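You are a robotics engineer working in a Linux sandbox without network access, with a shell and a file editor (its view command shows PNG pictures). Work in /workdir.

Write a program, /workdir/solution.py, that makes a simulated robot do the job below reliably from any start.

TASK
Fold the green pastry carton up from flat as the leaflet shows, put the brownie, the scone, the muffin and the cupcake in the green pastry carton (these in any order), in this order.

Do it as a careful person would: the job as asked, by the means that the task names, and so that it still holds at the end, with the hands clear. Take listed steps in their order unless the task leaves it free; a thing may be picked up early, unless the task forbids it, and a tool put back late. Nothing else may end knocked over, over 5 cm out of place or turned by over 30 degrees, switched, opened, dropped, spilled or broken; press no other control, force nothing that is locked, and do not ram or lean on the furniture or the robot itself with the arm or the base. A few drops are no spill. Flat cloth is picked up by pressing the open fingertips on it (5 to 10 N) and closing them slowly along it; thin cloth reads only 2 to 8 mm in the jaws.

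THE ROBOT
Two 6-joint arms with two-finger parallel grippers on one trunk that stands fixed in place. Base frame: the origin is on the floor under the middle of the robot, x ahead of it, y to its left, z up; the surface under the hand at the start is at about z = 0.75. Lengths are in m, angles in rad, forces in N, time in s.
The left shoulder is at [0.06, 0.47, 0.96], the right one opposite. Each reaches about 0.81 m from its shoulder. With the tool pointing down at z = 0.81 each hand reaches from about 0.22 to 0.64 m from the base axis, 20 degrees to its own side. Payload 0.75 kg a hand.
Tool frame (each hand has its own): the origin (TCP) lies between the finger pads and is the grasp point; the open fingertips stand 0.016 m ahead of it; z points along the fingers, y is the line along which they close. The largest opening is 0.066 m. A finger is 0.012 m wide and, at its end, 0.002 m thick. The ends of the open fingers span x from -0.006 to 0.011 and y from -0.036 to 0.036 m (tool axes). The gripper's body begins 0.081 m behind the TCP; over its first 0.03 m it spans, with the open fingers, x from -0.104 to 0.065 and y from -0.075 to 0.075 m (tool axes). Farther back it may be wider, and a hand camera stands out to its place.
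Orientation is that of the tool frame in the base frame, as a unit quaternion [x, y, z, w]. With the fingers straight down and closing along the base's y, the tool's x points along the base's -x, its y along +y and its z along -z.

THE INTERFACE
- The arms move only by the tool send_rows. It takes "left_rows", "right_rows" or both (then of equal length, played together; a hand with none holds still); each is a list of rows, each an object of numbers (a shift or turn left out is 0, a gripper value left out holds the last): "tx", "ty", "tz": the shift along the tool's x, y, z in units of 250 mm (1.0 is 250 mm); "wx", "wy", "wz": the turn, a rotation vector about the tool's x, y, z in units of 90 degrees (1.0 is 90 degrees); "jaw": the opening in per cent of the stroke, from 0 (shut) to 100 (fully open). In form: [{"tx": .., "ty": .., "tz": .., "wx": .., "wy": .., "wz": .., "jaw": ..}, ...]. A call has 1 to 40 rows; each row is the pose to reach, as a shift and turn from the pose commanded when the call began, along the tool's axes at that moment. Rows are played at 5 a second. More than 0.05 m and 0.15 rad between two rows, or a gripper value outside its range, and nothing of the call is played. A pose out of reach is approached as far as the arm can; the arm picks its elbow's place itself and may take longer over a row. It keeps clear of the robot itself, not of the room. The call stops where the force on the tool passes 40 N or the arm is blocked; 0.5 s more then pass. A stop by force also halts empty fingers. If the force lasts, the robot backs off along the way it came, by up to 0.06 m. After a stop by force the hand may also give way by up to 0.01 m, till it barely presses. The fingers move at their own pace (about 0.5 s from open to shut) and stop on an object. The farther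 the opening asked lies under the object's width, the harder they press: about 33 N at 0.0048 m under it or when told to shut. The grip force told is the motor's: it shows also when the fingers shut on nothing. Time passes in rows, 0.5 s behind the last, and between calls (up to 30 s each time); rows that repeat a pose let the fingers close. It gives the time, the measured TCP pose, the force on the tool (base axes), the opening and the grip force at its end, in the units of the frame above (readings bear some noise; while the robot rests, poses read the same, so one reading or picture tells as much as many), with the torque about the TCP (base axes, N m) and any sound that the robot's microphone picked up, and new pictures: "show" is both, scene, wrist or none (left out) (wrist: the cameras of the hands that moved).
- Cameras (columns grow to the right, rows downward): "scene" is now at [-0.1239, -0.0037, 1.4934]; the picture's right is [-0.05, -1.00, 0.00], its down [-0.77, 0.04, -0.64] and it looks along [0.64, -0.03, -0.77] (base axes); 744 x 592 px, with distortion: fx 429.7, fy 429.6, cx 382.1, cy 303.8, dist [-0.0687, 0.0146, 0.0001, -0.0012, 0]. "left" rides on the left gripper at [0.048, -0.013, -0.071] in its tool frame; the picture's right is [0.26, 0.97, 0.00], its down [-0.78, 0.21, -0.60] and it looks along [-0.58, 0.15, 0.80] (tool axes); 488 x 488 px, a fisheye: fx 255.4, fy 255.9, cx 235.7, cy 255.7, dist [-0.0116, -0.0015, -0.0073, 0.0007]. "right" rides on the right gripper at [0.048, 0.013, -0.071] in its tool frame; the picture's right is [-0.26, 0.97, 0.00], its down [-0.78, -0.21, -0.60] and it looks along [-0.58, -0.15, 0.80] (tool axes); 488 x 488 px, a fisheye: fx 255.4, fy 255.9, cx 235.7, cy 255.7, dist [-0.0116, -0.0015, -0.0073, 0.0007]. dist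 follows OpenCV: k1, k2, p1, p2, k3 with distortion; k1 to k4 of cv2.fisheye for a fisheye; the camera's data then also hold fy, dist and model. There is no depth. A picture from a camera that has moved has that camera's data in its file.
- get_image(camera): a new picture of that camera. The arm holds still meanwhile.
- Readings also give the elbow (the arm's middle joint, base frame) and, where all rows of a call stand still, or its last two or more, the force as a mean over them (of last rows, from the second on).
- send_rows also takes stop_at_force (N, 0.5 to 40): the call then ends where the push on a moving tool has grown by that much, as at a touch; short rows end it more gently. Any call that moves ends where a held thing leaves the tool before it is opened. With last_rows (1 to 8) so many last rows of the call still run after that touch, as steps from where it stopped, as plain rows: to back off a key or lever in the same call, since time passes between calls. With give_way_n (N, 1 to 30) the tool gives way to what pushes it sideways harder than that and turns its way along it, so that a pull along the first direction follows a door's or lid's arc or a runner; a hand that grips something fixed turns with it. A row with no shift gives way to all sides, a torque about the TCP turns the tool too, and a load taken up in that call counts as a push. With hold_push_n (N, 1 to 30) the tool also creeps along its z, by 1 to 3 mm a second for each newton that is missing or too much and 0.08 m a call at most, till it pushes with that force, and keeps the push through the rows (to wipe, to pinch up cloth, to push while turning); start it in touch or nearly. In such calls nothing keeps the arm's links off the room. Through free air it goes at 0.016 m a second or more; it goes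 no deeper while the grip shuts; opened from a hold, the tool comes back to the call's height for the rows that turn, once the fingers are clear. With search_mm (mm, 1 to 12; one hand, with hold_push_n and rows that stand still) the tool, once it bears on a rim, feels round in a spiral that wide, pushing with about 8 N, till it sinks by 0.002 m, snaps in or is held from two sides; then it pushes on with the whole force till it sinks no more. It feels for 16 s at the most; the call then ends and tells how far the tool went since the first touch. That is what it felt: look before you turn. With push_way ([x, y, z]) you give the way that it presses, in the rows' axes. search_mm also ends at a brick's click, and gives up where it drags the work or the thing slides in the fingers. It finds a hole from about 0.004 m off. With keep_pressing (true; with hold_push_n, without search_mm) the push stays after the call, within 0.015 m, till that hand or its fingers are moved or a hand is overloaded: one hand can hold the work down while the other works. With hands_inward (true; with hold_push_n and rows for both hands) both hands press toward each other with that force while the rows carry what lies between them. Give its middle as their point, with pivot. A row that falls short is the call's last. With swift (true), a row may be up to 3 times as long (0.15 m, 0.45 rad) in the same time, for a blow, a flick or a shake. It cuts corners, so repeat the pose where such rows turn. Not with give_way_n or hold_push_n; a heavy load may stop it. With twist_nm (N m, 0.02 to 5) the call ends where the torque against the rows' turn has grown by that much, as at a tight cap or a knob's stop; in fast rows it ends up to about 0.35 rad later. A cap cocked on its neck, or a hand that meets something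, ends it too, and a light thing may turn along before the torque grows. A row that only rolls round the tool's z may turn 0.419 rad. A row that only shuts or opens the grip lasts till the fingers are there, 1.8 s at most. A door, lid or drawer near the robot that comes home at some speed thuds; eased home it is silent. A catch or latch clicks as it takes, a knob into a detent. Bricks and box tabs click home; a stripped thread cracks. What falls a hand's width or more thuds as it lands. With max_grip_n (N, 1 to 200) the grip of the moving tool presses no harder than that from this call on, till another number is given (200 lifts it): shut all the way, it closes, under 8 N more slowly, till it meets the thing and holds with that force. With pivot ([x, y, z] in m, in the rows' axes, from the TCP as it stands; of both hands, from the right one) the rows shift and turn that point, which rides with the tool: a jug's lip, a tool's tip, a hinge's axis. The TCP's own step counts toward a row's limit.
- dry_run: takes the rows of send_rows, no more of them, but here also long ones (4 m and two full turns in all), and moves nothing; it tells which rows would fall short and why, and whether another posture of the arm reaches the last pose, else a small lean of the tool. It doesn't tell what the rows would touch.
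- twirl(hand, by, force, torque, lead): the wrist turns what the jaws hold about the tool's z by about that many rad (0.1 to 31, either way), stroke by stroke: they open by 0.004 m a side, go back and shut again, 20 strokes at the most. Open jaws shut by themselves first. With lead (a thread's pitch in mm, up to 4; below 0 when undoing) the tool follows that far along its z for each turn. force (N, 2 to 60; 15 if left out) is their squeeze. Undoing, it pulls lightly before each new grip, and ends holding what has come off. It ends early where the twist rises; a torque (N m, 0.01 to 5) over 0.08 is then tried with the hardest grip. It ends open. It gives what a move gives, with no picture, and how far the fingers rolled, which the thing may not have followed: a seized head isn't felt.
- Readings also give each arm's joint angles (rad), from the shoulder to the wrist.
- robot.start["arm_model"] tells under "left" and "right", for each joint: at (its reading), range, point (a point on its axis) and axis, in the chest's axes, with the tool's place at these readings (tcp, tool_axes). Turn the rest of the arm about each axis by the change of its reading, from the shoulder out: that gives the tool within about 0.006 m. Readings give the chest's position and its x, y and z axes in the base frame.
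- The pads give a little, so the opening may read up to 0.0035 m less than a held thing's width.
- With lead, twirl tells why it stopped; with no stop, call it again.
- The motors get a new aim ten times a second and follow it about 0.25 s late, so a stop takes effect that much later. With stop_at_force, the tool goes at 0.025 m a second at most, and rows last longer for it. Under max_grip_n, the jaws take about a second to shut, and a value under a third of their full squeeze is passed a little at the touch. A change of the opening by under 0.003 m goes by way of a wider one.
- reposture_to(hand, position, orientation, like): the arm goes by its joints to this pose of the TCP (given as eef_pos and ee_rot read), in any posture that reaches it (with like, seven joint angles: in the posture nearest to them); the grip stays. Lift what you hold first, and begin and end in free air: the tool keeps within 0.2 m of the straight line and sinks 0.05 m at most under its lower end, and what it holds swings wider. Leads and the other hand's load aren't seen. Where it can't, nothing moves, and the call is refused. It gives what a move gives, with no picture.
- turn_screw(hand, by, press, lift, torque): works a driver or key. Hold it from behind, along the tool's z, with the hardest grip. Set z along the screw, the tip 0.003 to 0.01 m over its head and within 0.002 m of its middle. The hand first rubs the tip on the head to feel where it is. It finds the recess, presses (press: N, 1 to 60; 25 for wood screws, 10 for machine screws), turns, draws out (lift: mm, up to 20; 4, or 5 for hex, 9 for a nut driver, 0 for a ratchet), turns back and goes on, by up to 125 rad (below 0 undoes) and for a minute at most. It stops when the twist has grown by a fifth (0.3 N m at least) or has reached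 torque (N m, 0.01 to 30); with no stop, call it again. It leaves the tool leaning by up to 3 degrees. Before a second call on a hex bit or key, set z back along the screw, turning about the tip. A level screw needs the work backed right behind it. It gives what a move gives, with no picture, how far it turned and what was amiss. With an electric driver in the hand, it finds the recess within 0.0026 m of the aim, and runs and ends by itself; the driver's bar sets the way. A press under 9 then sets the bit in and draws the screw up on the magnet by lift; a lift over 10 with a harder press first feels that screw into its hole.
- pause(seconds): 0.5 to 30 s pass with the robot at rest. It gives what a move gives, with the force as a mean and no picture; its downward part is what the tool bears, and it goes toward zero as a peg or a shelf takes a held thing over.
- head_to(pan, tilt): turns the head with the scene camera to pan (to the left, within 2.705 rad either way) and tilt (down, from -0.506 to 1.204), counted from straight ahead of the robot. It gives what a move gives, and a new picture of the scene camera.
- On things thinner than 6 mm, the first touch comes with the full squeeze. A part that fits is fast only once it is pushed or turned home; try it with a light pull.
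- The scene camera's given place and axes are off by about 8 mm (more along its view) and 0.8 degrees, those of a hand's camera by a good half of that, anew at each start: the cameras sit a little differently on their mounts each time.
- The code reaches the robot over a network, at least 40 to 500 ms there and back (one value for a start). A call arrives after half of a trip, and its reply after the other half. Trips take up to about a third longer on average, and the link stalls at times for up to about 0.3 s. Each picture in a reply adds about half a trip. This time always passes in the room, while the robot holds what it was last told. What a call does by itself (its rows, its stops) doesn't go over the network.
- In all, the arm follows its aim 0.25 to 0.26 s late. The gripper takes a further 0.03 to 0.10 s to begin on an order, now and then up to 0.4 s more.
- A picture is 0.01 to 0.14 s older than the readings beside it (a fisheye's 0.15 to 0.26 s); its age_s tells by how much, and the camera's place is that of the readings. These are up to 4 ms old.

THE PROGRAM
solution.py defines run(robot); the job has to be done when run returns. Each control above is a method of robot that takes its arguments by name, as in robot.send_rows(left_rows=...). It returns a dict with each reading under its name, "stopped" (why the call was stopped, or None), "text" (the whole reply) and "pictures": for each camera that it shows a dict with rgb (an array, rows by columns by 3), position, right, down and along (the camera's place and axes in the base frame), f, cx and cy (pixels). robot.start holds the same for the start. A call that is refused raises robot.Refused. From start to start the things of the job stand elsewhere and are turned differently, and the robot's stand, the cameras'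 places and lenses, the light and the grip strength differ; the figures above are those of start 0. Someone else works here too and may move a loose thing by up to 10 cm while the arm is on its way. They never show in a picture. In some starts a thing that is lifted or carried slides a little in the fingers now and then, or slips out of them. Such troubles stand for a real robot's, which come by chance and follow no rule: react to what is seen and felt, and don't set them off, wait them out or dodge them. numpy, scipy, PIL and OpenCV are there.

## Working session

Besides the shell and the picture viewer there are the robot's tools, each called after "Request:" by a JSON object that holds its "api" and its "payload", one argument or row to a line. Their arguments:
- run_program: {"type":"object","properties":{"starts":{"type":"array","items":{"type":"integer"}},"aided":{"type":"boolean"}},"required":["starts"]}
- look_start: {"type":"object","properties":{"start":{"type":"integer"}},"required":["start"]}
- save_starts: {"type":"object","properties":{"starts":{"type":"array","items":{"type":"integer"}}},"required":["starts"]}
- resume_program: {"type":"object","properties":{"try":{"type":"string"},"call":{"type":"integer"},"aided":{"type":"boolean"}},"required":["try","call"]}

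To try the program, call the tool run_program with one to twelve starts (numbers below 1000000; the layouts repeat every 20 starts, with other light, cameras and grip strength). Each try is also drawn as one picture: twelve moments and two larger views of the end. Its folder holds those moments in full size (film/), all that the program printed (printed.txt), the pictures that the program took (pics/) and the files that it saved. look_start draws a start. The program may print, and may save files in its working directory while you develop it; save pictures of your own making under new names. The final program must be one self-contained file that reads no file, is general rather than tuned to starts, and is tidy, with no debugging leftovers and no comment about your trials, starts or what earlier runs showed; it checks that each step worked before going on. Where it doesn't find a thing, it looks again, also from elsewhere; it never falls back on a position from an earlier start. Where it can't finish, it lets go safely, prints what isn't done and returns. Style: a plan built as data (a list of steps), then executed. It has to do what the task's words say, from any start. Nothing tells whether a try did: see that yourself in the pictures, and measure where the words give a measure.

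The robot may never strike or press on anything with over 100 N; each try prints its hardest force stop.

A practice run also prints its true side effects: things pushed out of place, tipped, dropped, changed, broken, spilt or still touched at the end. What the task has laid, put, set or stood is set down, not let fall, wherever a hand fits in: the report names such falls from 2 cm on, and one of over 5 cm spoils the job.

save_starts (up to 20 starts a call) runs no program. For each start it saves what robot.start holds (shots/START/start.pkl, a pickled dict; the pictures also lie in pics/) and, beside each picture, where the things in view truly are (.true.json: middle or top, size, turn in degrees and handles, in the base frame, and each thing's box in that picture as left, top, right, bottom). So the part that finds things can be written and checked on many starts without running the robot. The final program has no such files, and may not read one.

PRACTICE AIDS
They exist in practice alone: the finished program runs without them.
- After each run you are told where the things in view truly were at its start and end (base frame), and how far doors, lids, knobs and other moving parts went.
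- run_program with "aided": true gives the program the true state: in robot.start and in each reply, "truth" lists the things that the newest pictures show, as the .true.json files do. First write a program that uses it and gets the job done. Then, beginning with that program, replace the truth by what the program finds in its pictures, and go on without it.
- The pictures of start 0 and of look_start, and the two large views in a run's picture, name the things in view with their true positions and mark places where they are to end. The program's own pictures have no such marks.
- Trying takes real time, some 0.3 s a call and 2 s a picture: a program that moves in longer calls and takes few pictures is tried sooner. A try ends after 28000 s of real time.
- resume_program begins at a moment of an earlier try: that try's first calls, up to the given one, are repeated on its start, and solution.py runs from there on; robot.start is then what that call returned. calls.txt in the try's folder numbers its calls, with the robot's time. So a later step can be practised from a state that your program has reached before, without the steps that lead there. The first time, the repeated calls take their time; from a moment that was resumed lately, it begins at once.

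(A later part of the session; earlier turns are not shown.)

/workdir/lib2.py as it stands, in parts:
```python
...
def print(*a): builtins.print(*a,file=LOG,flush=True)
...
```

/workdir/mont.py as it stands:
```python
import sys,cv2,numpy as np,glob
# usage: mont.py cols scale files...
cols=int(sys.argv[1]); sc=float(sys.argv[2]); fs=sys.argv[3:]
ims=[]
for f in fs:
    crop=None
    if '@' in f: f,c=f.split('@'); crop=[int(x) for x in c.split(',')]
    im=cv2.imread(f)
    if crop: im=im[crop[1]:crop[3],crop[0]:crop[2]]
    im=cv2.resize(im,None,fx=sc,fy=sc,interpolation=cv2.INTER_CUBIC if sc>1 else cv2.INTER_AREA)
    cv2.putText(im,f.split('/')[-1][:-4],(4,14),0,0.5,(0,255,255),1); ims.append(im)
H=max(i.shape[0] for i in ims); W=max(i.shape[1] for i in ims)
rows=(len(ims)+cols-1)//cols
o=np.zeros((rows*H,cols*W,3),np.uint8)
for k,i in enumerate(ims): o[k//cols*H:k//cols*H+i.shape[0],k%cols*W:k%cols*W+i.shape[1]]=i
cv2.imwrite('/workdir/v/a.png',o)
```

```bash
cd /workdir; R=$(ls -d runs/* | tail -1); grep -v "^left_\|^right_\|^chest\|^truth" $R/log.txt | sed 's/ r \[[^]]*\]//; s/ l[a-z]*=[-0-9]*//g; s/ r[a-z]*=[-0-9]*//g' | cut -c1-250; python3 mont.py 3 1 $(ls $R/pics/*left.png | tail -7 | head -6| sed 's/$/@0,60,488,400/')
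```

```text
up       11s l tip [0.1 2.  4. ] e [ 0.1  2.  -1. ] F [-2  2  3] w 66.0 g 0 | c [0 0 1] -0 t0 bw=-0 fw=0
press    12s l tip [0.7 1.3 0.8] e [0.7 1.3 4.8] F [-9  8 12] w 66.0 g 0 | c [0 0 1] -0 t0 bw=0 fw=0
drag     15s l tip [-64.8  -4.2   2.2] e [11.2 -4.2  7.2] F [ 9 -5  3] w 65.4 g 0 | c [-50  -4   1] 2 t0 bw=0 fw=0
up       17s l tip [-70.3  -0.6  23.6] e [ 1.7 -0.6 -1.4] F [-2  1 -4] w 66.0 g 0 | c [-51  -4   1] 2 t0 bw=0 fw=0
over     19s l tip [-75.4  -2.9  12.2] e [ 2.5 -2.9 -0. ] F [ 4 -8 -4] w 66.0 g 0 | c [0 0 1] 0 t0 bw=0 fw=0
  TEXT ["left hand out of reach, approached as far as the arm can: row 4 (row 4: the arm would meet the robot's body; short by 0.007 m and 0.0 rad)"]
STOP reach
land     21s l tip [-74.9  -1.9   3. ] e [0. 0. 0.] F [2 0 3] w 66.0 g 0 | c [0 0 1] 0 t0 bw=0 fw=0
pinch    24s l tip [-74.   -0.1  -1.6] e [ 0.9 -0.1  4. ] F [-8 11 20] w 59.5 g 8 | c [0 0 1] 0 t0 bw=0 fw=1
r-2      26s l tip [-74.5  -0.7  -0.1] e [ 1.3 -0.7  4. ] F [-7 10 19] w 59.2 g 7 | c [0 0 1] 0 t0 bw=0 fw=4
r1       27s l tip [-73.8  -0.1   1.2] e [ 1.8 -0.1  3.7] F [-6 11 20] w 59.2 g 7 | c [0 0 1] 0 t0 bw=0 fw=9
r5       28s l tip [-74.5  -0.1   3. ] e [ 1.  -0.1  3.4] F [-7 10 18] w 58.9 g 7 | c [0 0 1] 0 t0 bw=0 fw=15
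r10      30s l tip [-73.3  -0.9   6.1] e [ 1.7 -0.9  4. ] F [-7 11 19] w 58.3 g 7 | c [ 0 -1  1] 0 t0 bw=0 fw=22
r15      32s l tip [-71.7  -0.9   9.1] e [ 2.4 -0.9  4.6] F [-7  9 19] w 57.3 g 8 | c [ 0 -1  1] 0 t0 bw=0 fw=30
r20      34s l tip [-71.   -0.3  11.3] e [ 1.9 -0.3  4.5] F [-5  8 16] w 56.1 g 8 | c [ 0 -1  1] 0 t0 bw=0 fw=37
r25      36s l tip [-71.   -0.3  13.1] e [ 0.4 -0.3  4.2] F [-6  6 16] w 52.7 g 6 | c [ 0 -1  1] 0 t0 bw=0 fw=44
r30      38s l tip [-72.7  -0.5  13.8] e [-3.9 -0.5  3.6] F [-8  8 15] w 45.6 g 5 | c [ 2 -1  1] 0 t0 bw=0 fw=45
r35      39s l tip [-71.6  -1.   14.2] e [-6.9 -1.   4.1] F [-9  8 16] w 38.7 g 8 | c [ 8 -1  1] 0 t0 bw=0 fw=40
open     41s l tip [-73.5  -2.8  20.3] e [-0.4 -2.8  4.4] F [ 6 -6  8] w 64.2 g 0 | c [16 -5  1] 0 t0 bw=-0 fw=21
up       43s l tip [-75.7   2.4  87.9] e [-2.7  2.4 -8. ] F [-1  1 -5] w 65.7 g 0 | c [15 -3  1] 0 t0 bw=-0 fw=21
```

View /workdir/v/a.png

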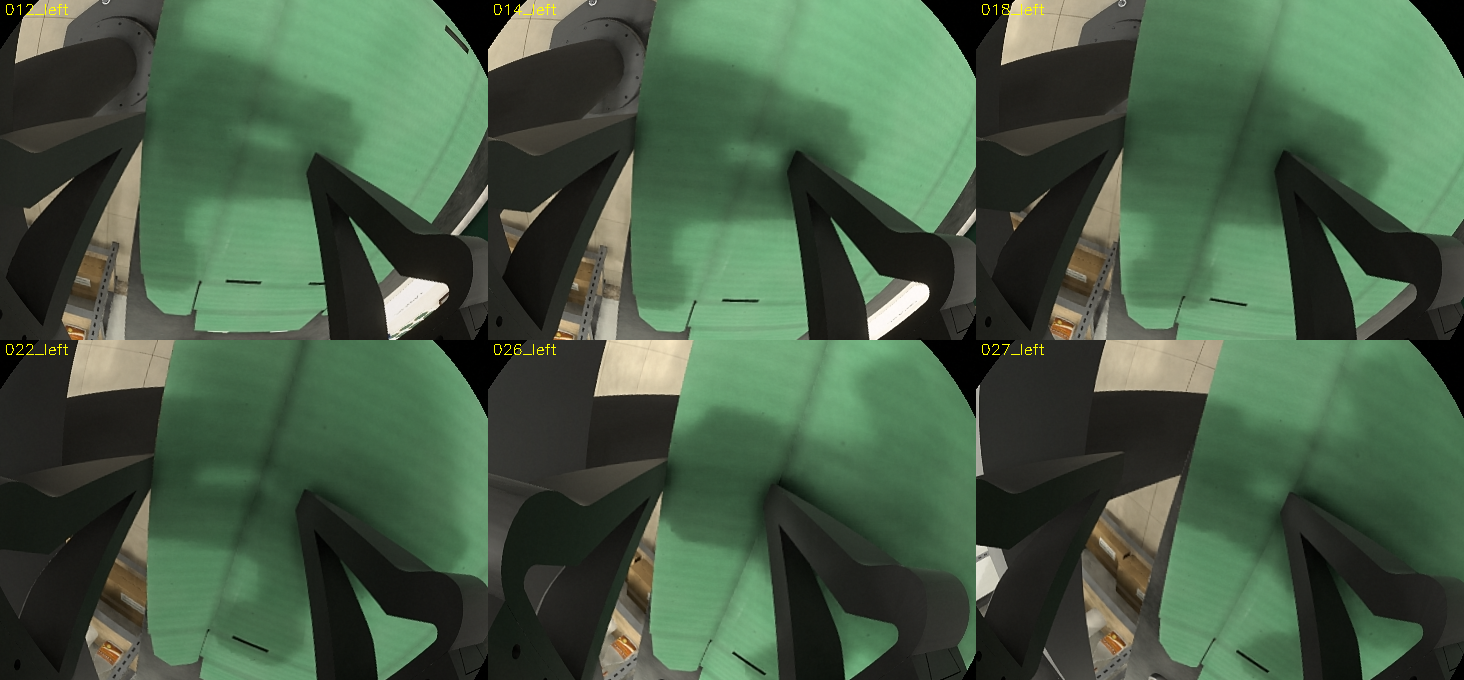

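```bash
cd /workdir && ls && cat geo.py kin.py lib1.py lib2.py
```

```text
e1.py
fit12.pkl
geo.py
kin.py
lib0.py
lib1.py
lib2.py
mont.py
pics
runs
shots
solution.py
start0
t1.py
t2.py
t3.py
t4.py
t5.py
t6.py
t7.py
v
vis0.py
import numpy as np, cv2
from scipy.spatial.transform import Rotation as Rot
def cam_R(c): return np.array([c['right'],c['down'],c['along']],float)
def project(c,P):
    P=np.atleast_2d(np.asarray(P,float)); q=(P-np.asarray(c['position']))@cam_R(c).T
    d=np.asarray(c['dist'])
    if c['model']=='fisheye':
        r=np.hypot(q[:,0],q[:,1])+1e-12; th=np.arctan2(r,q[:,2])
        td=th*(1+d[0]*th**2+d[1]*th**4+d[2]*th**6+d[3]*th**8)
        x,y=q[:,0]/r*td,q[:,1]/r*td
    else:
        a,b=q[:,0]/q[:,2],q[:,1]/q[:,2]; r2=a*a+b*b
        k=1+d[0]*r2+d[1]*r2**2+d[4]*r2**3
        x=a*k+2*d[2]*a*b+d[3]*(r2+2*a*a); y=b*k+d[2]*(r2+2*b*b)+2*d[3]*a*b
    return np.stack([c['f']*x+c['cx'],c['fy']*y+c['cy']],1)
def rays(c,uv):
    uv=np.atleast_2d(np.asarray(uv,float)); x=(uv[:,0]-c['cx'])/c['f']; y=(uv[:,1]-c['cy'])/c['fy']; d=np.asarray(c['dist'])
    if c['model']=='fisheye':
        td=np.hypot(x,y)+1e-12; th=td.copy()
        for _ in range(12): th=td/(1+d[0]*th**2+d[1]*th**4+d[2]*th**6+d[3]*th**8)
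        q=np.stack([x/td*np.sin(th),y/td*np.sin(th),np.cos(th)],1)
    else:
        a,b=x.copy(),y.copy()
        for _ in range(12):
            r2=a*a+b*b; k=1+d[0]*r2+d[1]*r2**2+d[4]*r2**3
            a,b=(x-2*d[2]*a*b-d[3]*(r2+2*a*a))/k,(y-d[2]*(r2+2*b*b)-2*d[3]*a*b)/k
        q=np.stack([a,b,np.ones_like(a)],1); q/=np.linalg.norm(q,axis=1)[:,None]
    return q@cam_R(c)
def on_plane(c,uv,z):
    r=rays(c,uv); p=np.asarray(c['position']); return p+r*((z-p[2])/r[:,2])[:,None]
def ortho(c,img,x0,x1,y0,y1,z=0.752,res=0.001):
    xs=np.arange(x1,x0,-res); ys=np.arange(y1,y0,-res)
    X,Y=np.meshgrid(xs,ys,indexing='ij')
    uv=project(c,np.stack([X.ravel(),Y.ravel(),np.full(X.size,z)],1)).astype(np.float32)
    return cv2.remap(img,uv[:,0].reshape(X.shape),uv[:,1].reshape(X.shape),cv2.INTER_CUBIC)
import math
def rotv(v): return Rot.from_rotvec(v).as_matrix()
def Rz(a): c,s=math.cos(a),math.sin(a); return np.array([[c,-s,0],[s,c,0],[0,0,1.]])
def Ry(a): c,s=math.cos(a),math.sin(a); return np.array([[c,0,s],[0,1.,0],[-s,0,c]])
def Rx(a): c,s=math.cos(a),math.sin(a); return np.array([[1.,0,0],[0,c,-s],[0,s,c]])
D=math.pi/180
DOWN=np.diag([-1.,1.,-1.])
R0=Ry(-math.pi/2)@DOWN
SIDE={'left':1,'right':-1}
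UPPER=math.hypot(0.06,0.3); KINK=math.atan2(0.06,0.3); FORE=0.3; HAND=0.2
def shoulder(h): return np.array([0.06,0.47*SIDE[h],0.96])
def joints(h,reading):
    m=-SIDE[h]; q=reading; return np.array([m*q[0],q[1],q[3],m*q[4],q[5],m*q[6]])
def fk(h,q,full=False):
    A=Rz(q[0]); B=A@Ry(q[1]); e=shoulder(h)+B@[0.06,0,0.3]
    C=B@Ry(q[2]-math.pi/2); w=e+C@[FORE,0,0]; E=C@Rx(q[3]); F=E@Ry(q[4]); G=F@Rx(q[5]); p=w+G@[HAND,0,0]
    if full:
        return p,G@R0,[shoulder(h),shoulder(h),e,w,w,w],[np.array([0,0,1.]),A[:,1],A[:,1],C[:,0],E[:,1],F[:,0]]
    return p,G@R0
def ik(h,p,R):
    w=p-HAND*R[:,2]-shoulder(h); r=math.hypot(w[0],w[1]); d=np.linalg.norm(w)
    if d>UPPER+FORE-1e-4: return None
    q1=math.atan2(w[1],w[0])
    q2=math.atan2(r,w[2])-math.acos((UPPER**2+d*d-FORE**2)/(2*UPPER*d))-KINK
    q3=math.pi-math.acos((UPPER**2+FORE**2-d*d)/(2*UPPER*FORE))+KINK
    M=(Rz(q1)@Ry(q2+q3-math.pi/2)).T@R@R0.T
    q5=math.acos(np.clip(M[0,0],-1,1)); q4=math.atan2(M[1,0],-M[2,0]); q6=math.atan2(M[0,1],M[0,2])
    return np.array([q1,q2,q3,q4,q5,q6])
import json, time, pickle
np.set_printoptions(suppress=True,linewidth=200)
class Rig:
    def __init__(s,robot):
        s.robot=robot; s.last=robot.start; s.cmd={}
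        for h in ('left','right'): s.cmd[h]=s.pose(h)
    def pose(s,h):
        return np.array(s.last[h+'_eef_pos'],float),Rot.from_quat(s.last[h+'_ee_rot']).as_matrix()
    def q(s,h): return joints(h,s.last[h+'_joint angles'])
    def row(s,h,p,R,jaw=None):
        q=ik(h,p,R)
        assert q is not None and q[2]>0.3 and q[4]<2.18 and q[1]<1.2 and abs(q[5])<3.03 and abs(q[3])<3.03,(h,p,q)
        p0,R0=s.cmd[h]; t=R0.T@(p-p0)/0.25; w=Rot.from_matrix(R0.T@R).as_rotvec()/(math.pi/2)
        r=dict(tx=t[0],ty=t[1],tz=t[2],wx=w[0],wy=w[1],wz=w[2])
        if jaw is not None: r['jaw']=jaw
        return {k:float(v) for k,v in r.items()}
    def line(s,a,b,step=0.04,turn=0.13,n=None):
        w=Rot.from_matrix(a[1].T@b[1]).as_rotvec()
        n=n or max(1,int(math.ceil(max(np.linalg.norm(b[0]-a[0])/step,np.linalg.norm(w)/turn))))
        return [(a[0]+(b[0]-a[0])*k/n,a[1]@rotv(w*k/n)) for k in range(1,n+1)]
    def play(s,paths,jaw={},**kw):
        n=max(len(p) for p in paths.values())
        paths={h:p+[p[-1]]*(n-len(p)) for h,p in paths.items()}
        for i in range(0,n,40):
            k=dict(kw)
            if i+40<n: k.pop('show',None)
            rows={h+'_rows':[s.row(h,q[0],q[1],q[2] if len(q)>2 else jaw.get(h)) for q in p[i:i+40]] for h,p in paths.items()}
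            s.last=s.robot.send_rows(**rows,**k)
            extra=[l for l in s.last['text'].split('\n') if not (l.startswith(('left_','right_','time_s','chest','head','truth')) or 'joints allow' in l)]
            if extra: print('  TEXT',[e[:300] for e in extra])
            if 'out of reach' in s.last['text'] and not s.last['stopped']: s.last['stopped']='reach'
            if s.last['stopped']:
                print('STOP',s.last['stopped'])
                for h in paths: s.cmd[h]=s.pose(h)
                break
            for h,p in paths.items(): s.cmd[h]=p[i:i+40][-1][:2]
        return s.last
    def go(s,h,p,R=None,jaw=None,step=0.04,turn=0.13,hold=0,**kw):
        R=s.cmd[h][1] if R is None else R
        path=s.line(s.cmd[h],(np.array(p,float),R),step,turn)
        return s.play({h:path+[path[-1]]*hold},{h:jaw},**kw)
    def say(s,h,tag=''):
        p,R=s.pose(h); pc,Rc=s.cmd[h]
        print(f"{tag} t={s.last['time_s']:.1f} {h} pos {np.round(p,4)} err mm {np.round((p-pc)*1e3,1)} rot deg {np.round(Rot.from_matrix(R@Rc.T).as_rotvec()/D,1)} F {s.last[h+'_contact_force']} w {s.last[h+'_width']} g {s.last[h+'_gripper_force']}")
def things(r):
    t=r.get('truth') or []
    return {x['name'].replace('green pastry ',''):x for x in t}
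TIP=np.array([-0.004,0.0,0.016])
class Exp(Rig):
    BAND=np.array([5.5,9.5,7.5,2.5,2.,4.])*1e-3
    def __init__(s,robot,dq=None,psi=None):
        Rig.__init__(s,robot); s.dq=dq or {h:np.zeros(6) for h in SIDE}
        s.bias={h:np.zeros(6) for h in SIDE}; s.aim={h:s.q(h) for h in SIDE}; s.dirs={h:np.zeros(6) for h in SIDE}
        s.frame()
    def frame(s):
        T=things(s.last); s.o=np.array(T['carton']['centre']); s.o[2]=0.75; s.psi=(T['carton']['yaw']+90)*D
    def world(s,p,R): return s.o+Rz(s.psi)@np.array(p,float),Rz(s.psi)@R
    def toq(s,h,p,R):
        P,Q=s.world(p,R); q=ik(h,P-Q@TIP,Q); assert q is not None,(h,p); return q-s.dq[h]
    def ofq(s,h,q):
        P,Q=fk(h,q+s.dq[h]); return Rz(-s.psi)@(P+Q@TIP-s.o),Rz(-s.psi)@Q
    def tip(s,h): return s.ofq(h,s.q(h))
    def goal(s,h): return s.ofq(h,s.aim[h])
    def rows(s,h,path):
        out=[]; prev=s.aim[h]
        for w in path:
            q=s.toq(h,w[0],w[1]); d=q-prev; prev=q
            s.dirs[h]=np.clip(s.dirs[h]+d/0.002,-1,1)
            out.append(fk(h,q+s.dirs[h]*s.BAND-s.bias[h])+tuple(w[2:]))
        s.aim[h]=prev; return out
    def follow(s,paths,**kw):
        r=s.play({h:s.rows(h,p) for h,p in paths.items()},**kw)
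        if r['stopped']:
            for h in paths: s.aim[h]=s.q(h); s.dirs[h]*=0
        return r
    def to(s,h,p,R=None,jaw=None,step=0.025,turn=0.1,hold=0,learn=False,**kw):
        a=s.goal(h); R=a[1] if R is None else R
        path=s.line(a,(np.array(p,float),R),step,turn)
        r=s.follow({h:path+[path[-1]]*hold},jaw={h:jaw},**kw)
        if learn: s.learn(h)
        return r
    def learn(s,h): s.bias[h]=s.bias[h]+0.6*(s.q(h)-s.aim[h])
    def st(s,h,tag=''):
        p,R=s.tip(h); pg,Rg=s.goal(h); T=things(s.last)
        ang=' '.join(f"{''.join(w[0] for w in n.split()[1:])}={x['now']:.0f}" for n,x in sorted(T.items()) if 'now' in x)
        c=T['carton']; cc=Rz(-s.psi)@(np.array(c['centre'])-s.o)*1e3
        print(f"{tag:8s} {s.last['time_s']:.0f}s {h[0]} tip {np.round(p*1e3,1)} e {np.round((p-pg)*1e3,1)} r {np.round(Rot.from_matrix(R@Rg.T).as_rotvec()/D,1)} F {np.round(s.last[h+'_contact_force']).astype(int)} w {s.last[h+'_width']*1e3:.1f} g {s.last[h+'_gripper_force']:.0f} | c {np.round(cc).astype(int)} {c['yaw']+90-s.psi/D:.0f} t{c['tilt']} {ang}")
DQ12={'left':np.array([0.06,0,0.2,-0.07,-0.07,0.0])*D,'right':np.array([.38,-.74,.78,.66,-2.16,2.0])*D}
def mm(*a): return np.array(a,float)*1e-3
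def pct(w): return float(np.clip(w/66*100,0,100))
import builtins
LOG=open('log.txt','w')
def print(*a): builtins.print(*a,file=LOG,flush=True)
def ang(g,n): 
    x=things(g.last).get('carton '+n); return None if x is None else x['now']
```

```bash
cd /workdir && cat e1.py vis0.py mont.py && ls runs runs/010 && nproc && free -g
```

```text
def run(robot):
    g=Exp(robot,DQ12); g.psi=5.4*D; h='left'
    g.go('right',[0.33,-0.35,1.05],DOWN); g.aim['right']=g.q('right')
    B=Rz(-90*D)@DOWN
    def pose(uA,zA,v,w,roll,jw=None):
        R=Ry(roll*D)@B; d=Ry(roll*D)@np.array([-1.,0,0])
        return mm(uA,v,zA)+d*w/2000,R,pct(w if jw is None else jw)
    g.to(h,mm(0,0,90),B,jaw=100,learn=True); g.to(h,mm(0,0,40),learn=True); g.to(h,mm(0,0,15),learn=True)
    g.to(h,mm(0,0,10),learn=True); g.to(h,mm(0,0,5),learn=True); g.st(h,'up')
    g.to(h,mm(0,0,-4),step=0.005); g.st(h,'press')
    g.to(h,mm(-76,0,-5),step=0.008); g.st(h,'drag')
    g.to(h,mm(-72,0,25),show='both'); g.st(h,'up'); g.frame(); g.psi=(things(g.last)['carton']['yaw']+90)*D
    p,R,j=pose(-46,15,0,64,-5); g.to(h,p,R,jaw=j,step=0.01,show='wrist'); g.st(h,'over')
    g.follow({h:[pose(-46,z,0,64,-5) for z in (10,5,1,-3,-3)]}); g.st(h,'land')
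    g.follow({h:[pose(-46,-3,0,58,-5,0)]*8},max_grip_n=8,show='wrist'); g.st(h,'pinch')
    for roll in (-2,1,5,10,15,20,25,30,35):
        w=g.last['left_width']*1e3
        g.follow({h:[pose(-46,-3,0,w,roll,0)]*2},show='wrist' if roll in (5,20,35) else 'none'); g.st(h,f'r{roll}')
    g.follow({h:[pose(-46,-3,0,66,35)]*3},max_grip_n=200,show='wrist'); g.st(h,'open')
    p,R=g.goal(h); g.to(h,p+[0,0,0.08],show='both'); g.st(h,'up')
QUARTER=np.array([(103.2,0),(103.2,98.5),(102,98.6),(99,132),(85.5,155.5),(68,155.5),(63.2,151.5),(63.2,143),(59,143),(56,188.3),(0,188.3)])*1e-3
SLOT=np.array([(19.5,94.1),(19.5,98.2),(45.2,98.2),(45.2,94.1),(19.5,94.1)])*1e-3
def blank_edges(step=0.004):
    P,Tn=[],[]
    for su in (1,-1):
        for sv in (1,-1):
            for poly in (QUARTER,SLOT):
                q=poly*[su,sv]
                for a,b in zip(q[:-1],q[1:]):
                    L=np.linalg.norm(b-a)
                    if L<0.0035: continue
                    t=(b-a)/L; n=np.array([t[1],-t[0]])*su*sv
                    k=max(1,int((L-0.002)/(step if poly is QUARTER else step/2)))
                    for s in (np.arange(k)+0.5)/k:
                        x=a+t*(0.001+(L-0.002)*s)
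                        if poly is QUARTER and abs(x[1])>0.188 and 0.019<abs(x[0])<0.045: continue
                        P.append([x[0],x[1],0]); Tn.append([n[0],n[1],0])
    return np.array(P),np.array(Tn)
def greenness(rgb):
    f=cv2.GaussianBlur(rgb.astype(np.float32),(0,0),0.7)
    return f[...,1]-0.5*(f[...,0]+f[...,2]),f.mean(2)
def sample(img,uv):
    return cv2.remap(img,uv[...,0].astype(np.float32),uv[...,1].astype(np.float32),cv2.INTER_LINEAR,borderMode=cv2.BORDER_CONSTANT,borderValue=0)
def with_pose(c,p,R):
    d=dict(c); d['position']=p; d['right'],d['down'],d['along']=R[:,0],R[:,1],R[:,2]; return d
def find_edges(c,G,P,N,reach):
    uv=project(c,P); tv=project(c,P+0.001*np.cross([0,0,1.],N))-uv; nv=project(c,P+0.001*N)-uv
    n=np.stack([tv[:,1],-tv[:,0]],1); n/=np.linalg.norm(n,axis=1)[:,None]+1e-9; n*=np.sign((n*nv).sum(1))[:,None]
    s=np.arange(-reach-2,reach+2.01,0.5)
    prof=sample(G,uv[:,None]+n[:,None]*s[None,:,None])
    d=prof[:,:-4]-prof[:,4:]; sc=s[2:-2]
    j=np.clip(np.argmax(d*(1-0.3*np.abs(sc)/(reach+1)),1),1,len(sc)-2); i=np.arange(len(P))
    a,b,e=d[i,j-1],d[i,j],d[i,j+1]; off=sc[j]+0.5*np.clip(0.5*(a-e)/np.minimum(a-2*b+e,-1e-6),-1,1)
    H,W=G.shape
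    ok=(b>6)&(np.abs(off)<reach)&(uv[:,0]>4)&(uv[:,0]<W-5)&(uv[:,1]>4)&(uv[:,1]<H-5)
    if c['model']=='fisheye': ok&=np.hypot(uv[:,0]-c['cx'],uv[:,1]-c['cy'])<0.98*c['f']*1.08
    return uv+n*off[:,None],n,ok
def fit_camera(c,P,N,reaches=(24,16,10,6,4,3,2),prior=(0.02,0.06)):
    G,_=greenness(c['rgb']); p0=np.array(c['position'],float); Rc=cam_R(c).T; x=np.zeros(6)
    cam=lambda x: with_pose(c,p0+x[:3],rotv(x[3:])@Rc)
    Wp=np.diag([1/prior[0]]*3+[1/prior[1]]*3)
    for reach in reaches:
        q,n,ok=find_edges(cam(x),G,P,N,reach); q,n,Q=q[ok],n[ok],P[ok]
        res=lambda x: ((project(cam(x),Q)-q)*n).sum(1)
        for it in range(4):
            r=res(x); J=np.stack([(res(x+e*1e-5)-r)/1e-5 for e in np.eye(6)],1)
            sg=max(0.4,reach/5); w=1/(1+(r/sg)**2)/sg**2/4
            H=J.T@(J*w[:,None])+Wp@Wp; x=x-np.linalg.solve(H,J.T@(w*r)+Wp@Wp@x)
    r=res(x)
    return cam(x),dict(n=int((np.abs(r)<1).sum()),rms=float(np.sqrt(np.mean(r[np.abs(r)<1]**2))),cov=np.linalg.inv(H),q=q,r=r,Q=Q)
def to_frame(c,o,psi):
    R=Rz(-psi); return with_pose(c,R@(np.array(c['position'])-o),R@cam_R(c).T)
import sys,cv2,numpy as np,glob
# usage: mont.py cols scale files...
cols=int(sys.argv[1]); sc=float(sys.argv[2]); fs=sys.argv[3:]
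ims=[]
for f in fs:
    crop=None
    if '@' in f: f,c=f.split('@'); crop=[int(x) for x in c.split(',')]
    im=cv2.imread(f)
    if crop: im=im[crop[1]:crop[3],crop[0]:crop[2]]
    im=cv2.resize(im,None,fx=sc,fy=sc,interpolation=cv2.INTER_CUBIC if sc>1 else cv2.INTER_AREA)
    cv2.putText(im,f.split('/')[-1][:-4],(4,14),0,0.5,(0,255,255),1); ims.append(im)
H=max(i.shape[0] for i in ims); W=max(i.shape[1] for i in ims)
rows=(len(ims)+cols-1)//cols
o=np.zeros((rows*H,cols*W,3),np.uint8)
for k,i in enumerate(ims): o[k//cols*H:k//cols*H+i.shape[0],k%cols*W:k%cols*W+i.shape[1]]=i
cv2.imwrite('/workdir/v/a.png',o)
runs:
002_start19
003_start8
004_start12
005_start12
006_start12
007_start12
008_start12
009_start12
010_start12ls: cannot access 'runs/010': No such file or directory
```

View /workdir/start0/pics/000_scene.png

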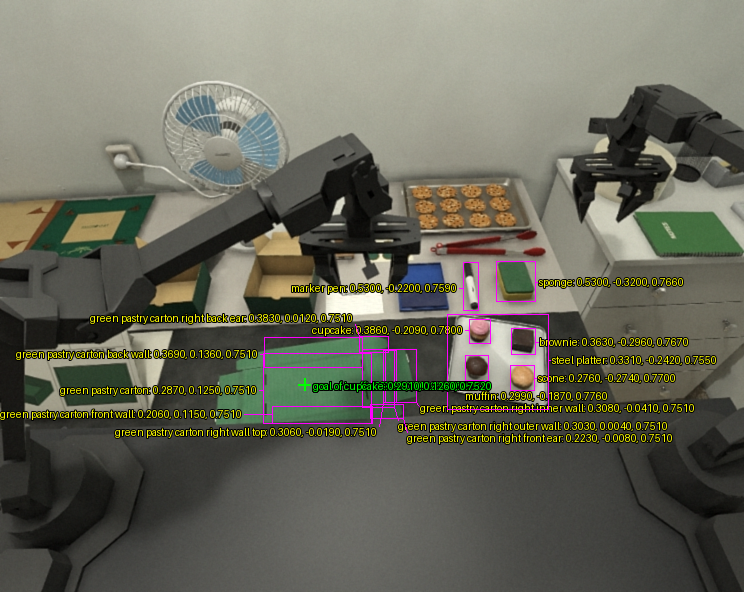

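```bash
cd /workdir && ls runs/010_start12 runs/010_start12/pics runs/002_start19/pics && cat runs/010_start12/log.txt && python3 -c "
import json,glob
d=json.load(open(glob.glob('shots/12/pics/*scene*.true.json')[0]))
for x in (d if isinstance(d,list) else d['things']): print(x)
"
```

```text
runs/002_start19/pics:
000_left.json
000_left.png
000_right.json
000_right.png
000_scene.json
000_scene.png
002_scene.json
002_scene.png
004_left.json
004_left.png
004_scene.json
004_scene.png
005_left.json
005_left.png
005_scene.json
005_scene.png
006_left.json
006_left.png
006_scene.json
006_scene.png
007_left.json
007_left.png
007_scene.json
007_scene.png
008_left.json
008_left.png
008_scene.json
008_scene.png
014_scene.json
014_scene.png

runs/010_start12:
calls.txt
film
film.png
log.txt
pics
printed.txt
solution.py

runs/010_start12/pics:
000_left.json
000_left.png
000_right.json
000_right.png
000_scene.json
000_scene.png
011_left.json
011_left.png
011_scene.json
011_scene.png
012_left.json
012_left.png
014_left.json
014_left.png
018_left.json
018_left.png
022_left.json
022_left.png
026_left.json
026_left.png
027_left.json
027_left.png
029_left.json
029_left.png
029_scene.json
029_scene.png
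up       11s l tip [0.1 2.  4. ] e [ 0.1  2.  -1. ] r [ 0.3  0.2 -0.2] F [-2  2  3] w 66.0 g 0 | c [0 0 1] -0 t0 bw=-0 fw=0 lbe=0 lfe=0 low=0 lwt=0 rbe=0 rfe=0 row=0 rwt=0
press    12s l tip [0.7 1.3 0.8] e [0.7 1.3 4.8] r [ 0.2  0.  -0.1] F [-9  8 12] w 66.0 g 0 | c [0 0 1] -0 t0 bw=0 fw=0 lbe=0 lfe=0 low=0 lwt=0 rbe=0 rfe=0 row=0 rwt=-0
drag     15s l tip [-64.8  -4.2   2.2] e [11.2 -4.2  7.2] r [-1.  -1.3  0.8] F [ 9 -5  3] w 65.4 g 0 | c [-50  -4   1] 2 t0 bw=0 fw=0 lbe=0 lfe=0 low=0 lwt=-0 rbe=0 rfe=0 row=0 rwt=-0
up       17s l tip [-70.3  -0.6  23.6] e [ 1.7 -0.6 -1.4] r [ 0.  -0.5  0.2] F [-2  1 -4] w 66.0 g 0 | c [-51  -4   1] 2 t0 bw=0 fw=0 lbe=0 lfe=0 liw=-0 low=0 lwt=-0 rfe=0 row=0 rwt=-0
over     19s l tip [-75.4  -2.9  12.2] e [ 2.5 -2.9 -0. ] r [-0.4 -0.6 -0. ] F [ 4 -8 -4] w 66.0 g 0 | c [0 0 1] 0 t0 bw=0 fw=0 lfe=0 liw=-0 low=0 lwt=-0 rfe=0 riw=-0 row=0 rwt=-0
  TEXT ["left hand out of reach, approached as far as the arm can: row 4 (row 4: the arm would meet the robot's body; short by 0.007 m and 0.0 rad)"]
STOP reach
land     21s l tip [-74.9  -1.9   3. ] e [0. 0. 0.] r [0. 0. 0.] F [2 0 3] w 66.0 g 0 | c [0 0 1] 0 t0 bw=0 fw=0 lfe=0 liw=-0 low=0 lwt=-0 rfe=0 riw=-0 row=0 rwt=-0
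pinch    24s l tip [-74.   -0.1  -1.6] e [ 0.9 -0.1  4. ] r [ 0.3 -0.3  0.1] F [-8 11 20] w 59.5 g 8 | c [0 0 1] 0 t0 bw=0 fw=1 lfe=0 liw=-0 low=0 lwt=-0 rfe=0 riw=-0 row=0 rwt=-0
r-2      26s l tip [-74.5  -0.7  -0.1] e [ 1.3 -0.7  4. ] r [-0.  -0.8 -0.1] F [-7 10 19] w 59.2 g 7 | c [0 0 1] 0 t0 bw=0 fw=4 lfe=0 liw=-0 low=0 lwt=-0 rfe=0 riw=-0 row=0 rwt=-0
r1       27s l tip [-73.8  -0.1   1.2] e [ 1.8 -0.1  3.7] r [ 0.3 -0.8  0. ] F [-6 11 20] w 59.2 g 7 | c [0 0 1] 0 t0 bw=0 fw=9 lfe=0 liw=-0 low=0 lwt=-0 rfe=0 riw=-0 row=0 rwt=-0
r5       28s l tip [-74.5  -0.1   3. ] e [ 1.  -0.1  3.4] r [ 0.3 -0.7 -0.2] F [-7 10 18] w 58.9 g 7 | c [0 0 1] 0 t0 bw=0 fw=15 lfe=0 liw=-0 low=0 lwt=-0 rfe=0 riw=-0 row=0 rwt=-0
r10      30s l tip [-73.3  -0.9   6.1] e [ 1.7 -0.9  4. ] r [ 0.2 -0.6 -0.1] F [-7 11 19] w 58.3 g 7 | c [ 0 -1  1] 0 t0 bw=0 fw=22 lfe=0 liw=-0 low=0 lwt=-0 rfe=0 riw=-0 row=0 rwt=-0
r15      32s l tip [-71.7  -0.9   9.1] e [ 2.4 -0.9  4.6] r [ 0.1 -0.3 -0. ] F [-7  9 19] w 57.3 g 8 | c [ 0 -1  1] 0 t0 bw=0 fw=30 lfe=0 liw=-0 low=0 lwt=-0 rfe=0 riw=-0 row=0 rwt=-0
r20      34s l tip [-71.   -0.3  11.3] e [ 1.9 -0.3  4.5] r [-0.1 -0.3  0.1] F [-5  8 16] w 56.1 g 8 | c [ 0 -1  1] 0 t0 bw=0 fw=37 lfe=0 liw=-0 low=0 lwt=-0 rfe=0 riw=-0 row=0 rwt=-0
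r25      36s l tip [-71.   -0.3  13.1] e [ 0.4 -0.3  4.2] r [0.1 0.1 0.1] F [-6  6 16] w 52.7 g 6 | c [ 0 -1  1] 0 t0 bw=0 fw=44 lfe=0 liw=-0 low=0 lwt=-0 rfe=0 riw=-0 row=0 rwt=-0
r30      38s l tip [-72.7  -0.5  13.8] e [-3.9 -0.5  3.6] r [ 0.2  0.6 -0.2] F [-8  8 15] w 45.6 g 5 | c [ 2 -1  1] 0 t0 bw=0 fw=45 lfe=0 liw=-0 low=0 lwt=-0 rfe=0 riw=-0 row=0 rwt=-0
r35      39s l tip [-71.6  -1.   14.2] e [-6.9 -1.   4.1] r [ 0.4  0.7 -0.3] F [-9  8 16] w 38.7 g 8 | c [ 8 -1  1] 0 t0 bw=0 fw=40 lfe=0 liw=-0 low=0 lwt=-0 rfe=-0 riw=-0 row=0 rwt=-0
open     41s l tip [-73.5  -2.8  20.3] e [-0.4 -2.8  4.4] r [-0.4 -0.2  0.2] F [ 6 -6  8] w 64.2 g 0 | c [16 -5  1] 0 t0 bw=-0 fw=21 lfe=-0 liw=-0 low=1 lwt=-0 rfe=-0 riw=-0 row=0 rwt=-0
up       43s l tip [-75.7   2.4  87.9] e [-2.7  2.4 -8. ] r [1.2 0.2 0.2] F [-1  1 -5] w 65.7 g 0 | c [15 -3  1] 0 t0 bw=-0 fw=21 lfe=-0 liw=-0 low=1 lwt=-0 rfe=-0 riw=-0 row=0 rwt=-0
{'name': 'green pastry carton', 'centre': [0.384, 0.145, 0.751], 'size': [0.201, 0.122, 0.002], 'yaw': -85.0, 'tilt': 0, 'foot_top_z': [0.75, 0.752], 'box': [278, 279, 365, 326]}
{'name': 'brownie', 'centre': [0.436, -0.225, 0.767], 'size': [0.044, 0.044, 0.026], 'yaw': -79.0, 'tilt': 0, 'foot_top_z': [0.754, 0.78], 'box': [462, 272, 485, 294]}
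{'name': 'green pastry carton inside', 'top': [0.388, 0.146, 0.752], 'size': [0.162, 0.096], 'yaw': -85.0}
{'name': 'scone', 'centre': [0.347, -0.241, 0.77], 'size': [0.045, 0.045, 0.032], 'yaw': -69.0, 'tilt': 0, 'foot_top_z': [0.754, 0.786], 'box': [475, 303, 495, 323]}
{'name': 'muffin', 'centre': [0.331, -0.153, 0.776], 'size': [0.045, 0.045, 0.045], 'yaw': -64.0, 'tilt': 0, 'foot_top_z': [0.754, 0.799], 'box': [440, 306, 460, 326]}
{'name': 'cupcake', 'centre': [0.419, -0.136, 0.78], 'size': [0.043, 0.042, 0.051], 'yaw': -74.0, 'tilt': 0, 'foot_top_z': [0.754, 0.805], 'box': [430, 276, 448, 296]}
{'name': 'green pastry carton front wall', 'centre': [0.303, 0.138, 0.751], 'moves': 'turns', 'axis': [-0.09, 1.0, 0.0], 'pivot': [0.324, 0.14, 0.751], 'now': 0.0, 'shut_open': [90.0, 0.0], 'box': [278, 320, 365, 343]}
{'name': 'steel platter', 'centre': [0.383, -0.189, 0.755], 'size': [0.19, 0.19, 0.01], 'yaw': -79.0, 'tilt': 0, 'foot_top_z': [0.75, 0.76], 'box': [415, 268, 510, 343]}
{'name': 'green pastry carton right front ear', 'centre': [0.316, 0.014, 0.751], 'handles': [[0.322, -0.008, 0.751]], 'moves': 'turns', 'axis': [-1.0, -0.09, 0.0], 'pivot': [0.311, 0.04, 0.751], 'now': 0.0, 'shut_open': [90.0, 0.0], 'box': [364, 319, 389, 335]}
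{'name': 'green pastry carton right outer wall', 'centre': [0.396, 0.024, 0.751], 'moves': 'turns', 'axis': [-1.0, -0.09, 0.0], 'pivot': [0.394, 0.045, 0.751], 'now': 0.0, 'shut_open': [90.0, 0.0], 'box': [362, 278, 383, 321]}
{'name': 'green pastry carton right wall top', 'centre': [0.398, 0.001, 0.751], 'moves': 'turns', 'axis': [-1.0, -0.09, 0.0], 'pivot': [0.398, 0.003, 0.751], 'now': 0.0, 'shut_open': [90.0, 0.0], 'box': [378, 279, 385, 318]}
{'name': 'green pastry carton back wall', 'centre': [0.466, 0.153, 0.751], 'moves': 'turns', 'axis': [0.09, -1.0, 0.0], 'pivot': [0.445, 0.151, 0.751], 'now': -0.0, 'shut_open': [90.0, 0.0], 'box': [282, 267, 361, 285]}
{'name': 'green pastry carton right inner wall', 'centre': [0.4, -0.022, 0.751], 'handles': [[0.401, -0.035, 0.751]], 'moves': 'turns', 'axis': [-1.0, -0.09, 0.0], 'pivot': [0.398, -0.001, 0.751], 'now': 0.0, 'shut_open': [90.0, 0.0], 'box': [380, 278, 402, 318]}
{'name': 'green pastry carton right back ear', 'centre': [0.476, 0.029, 0.751], 'handles': [[0.474, 0.006, 0.751]], 'moves': 'turns', 'axis': [-1.0, -0.09, 0.0], 'pivot': [0.476, 0.055, 0.751], 'now': 0.0, 'shut_open': [90.0, 0.0], 'box': [360, 267, 383, 279]}
{'name': 'green pastry carton left front ear', 'centre': [0.292, 0.262, 0.751], 'handles': [[0.294, 0.285, 0.751]], 'moves': 'turns', 'axis': [1.0, 0.09, 0.0], 'pivot': [0.293, 0.236, 0.751], 'now': 0.0, 'shut_open': [90.0, 0.0], 'box': [253, 327, 279, 342]}
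{'name': 'green pastry carton left outer wall', 'centre': [0.373, 0.267, 0.751], 'moves': 'turns', 'axis': [1.0, 0.09, 0.0], 'pivot': [0.375, 0.246, 0.751], 'now': 0.0, 'shut_open': [90.0, 0.0], 'box': [259, 284, 281, 328]}
```

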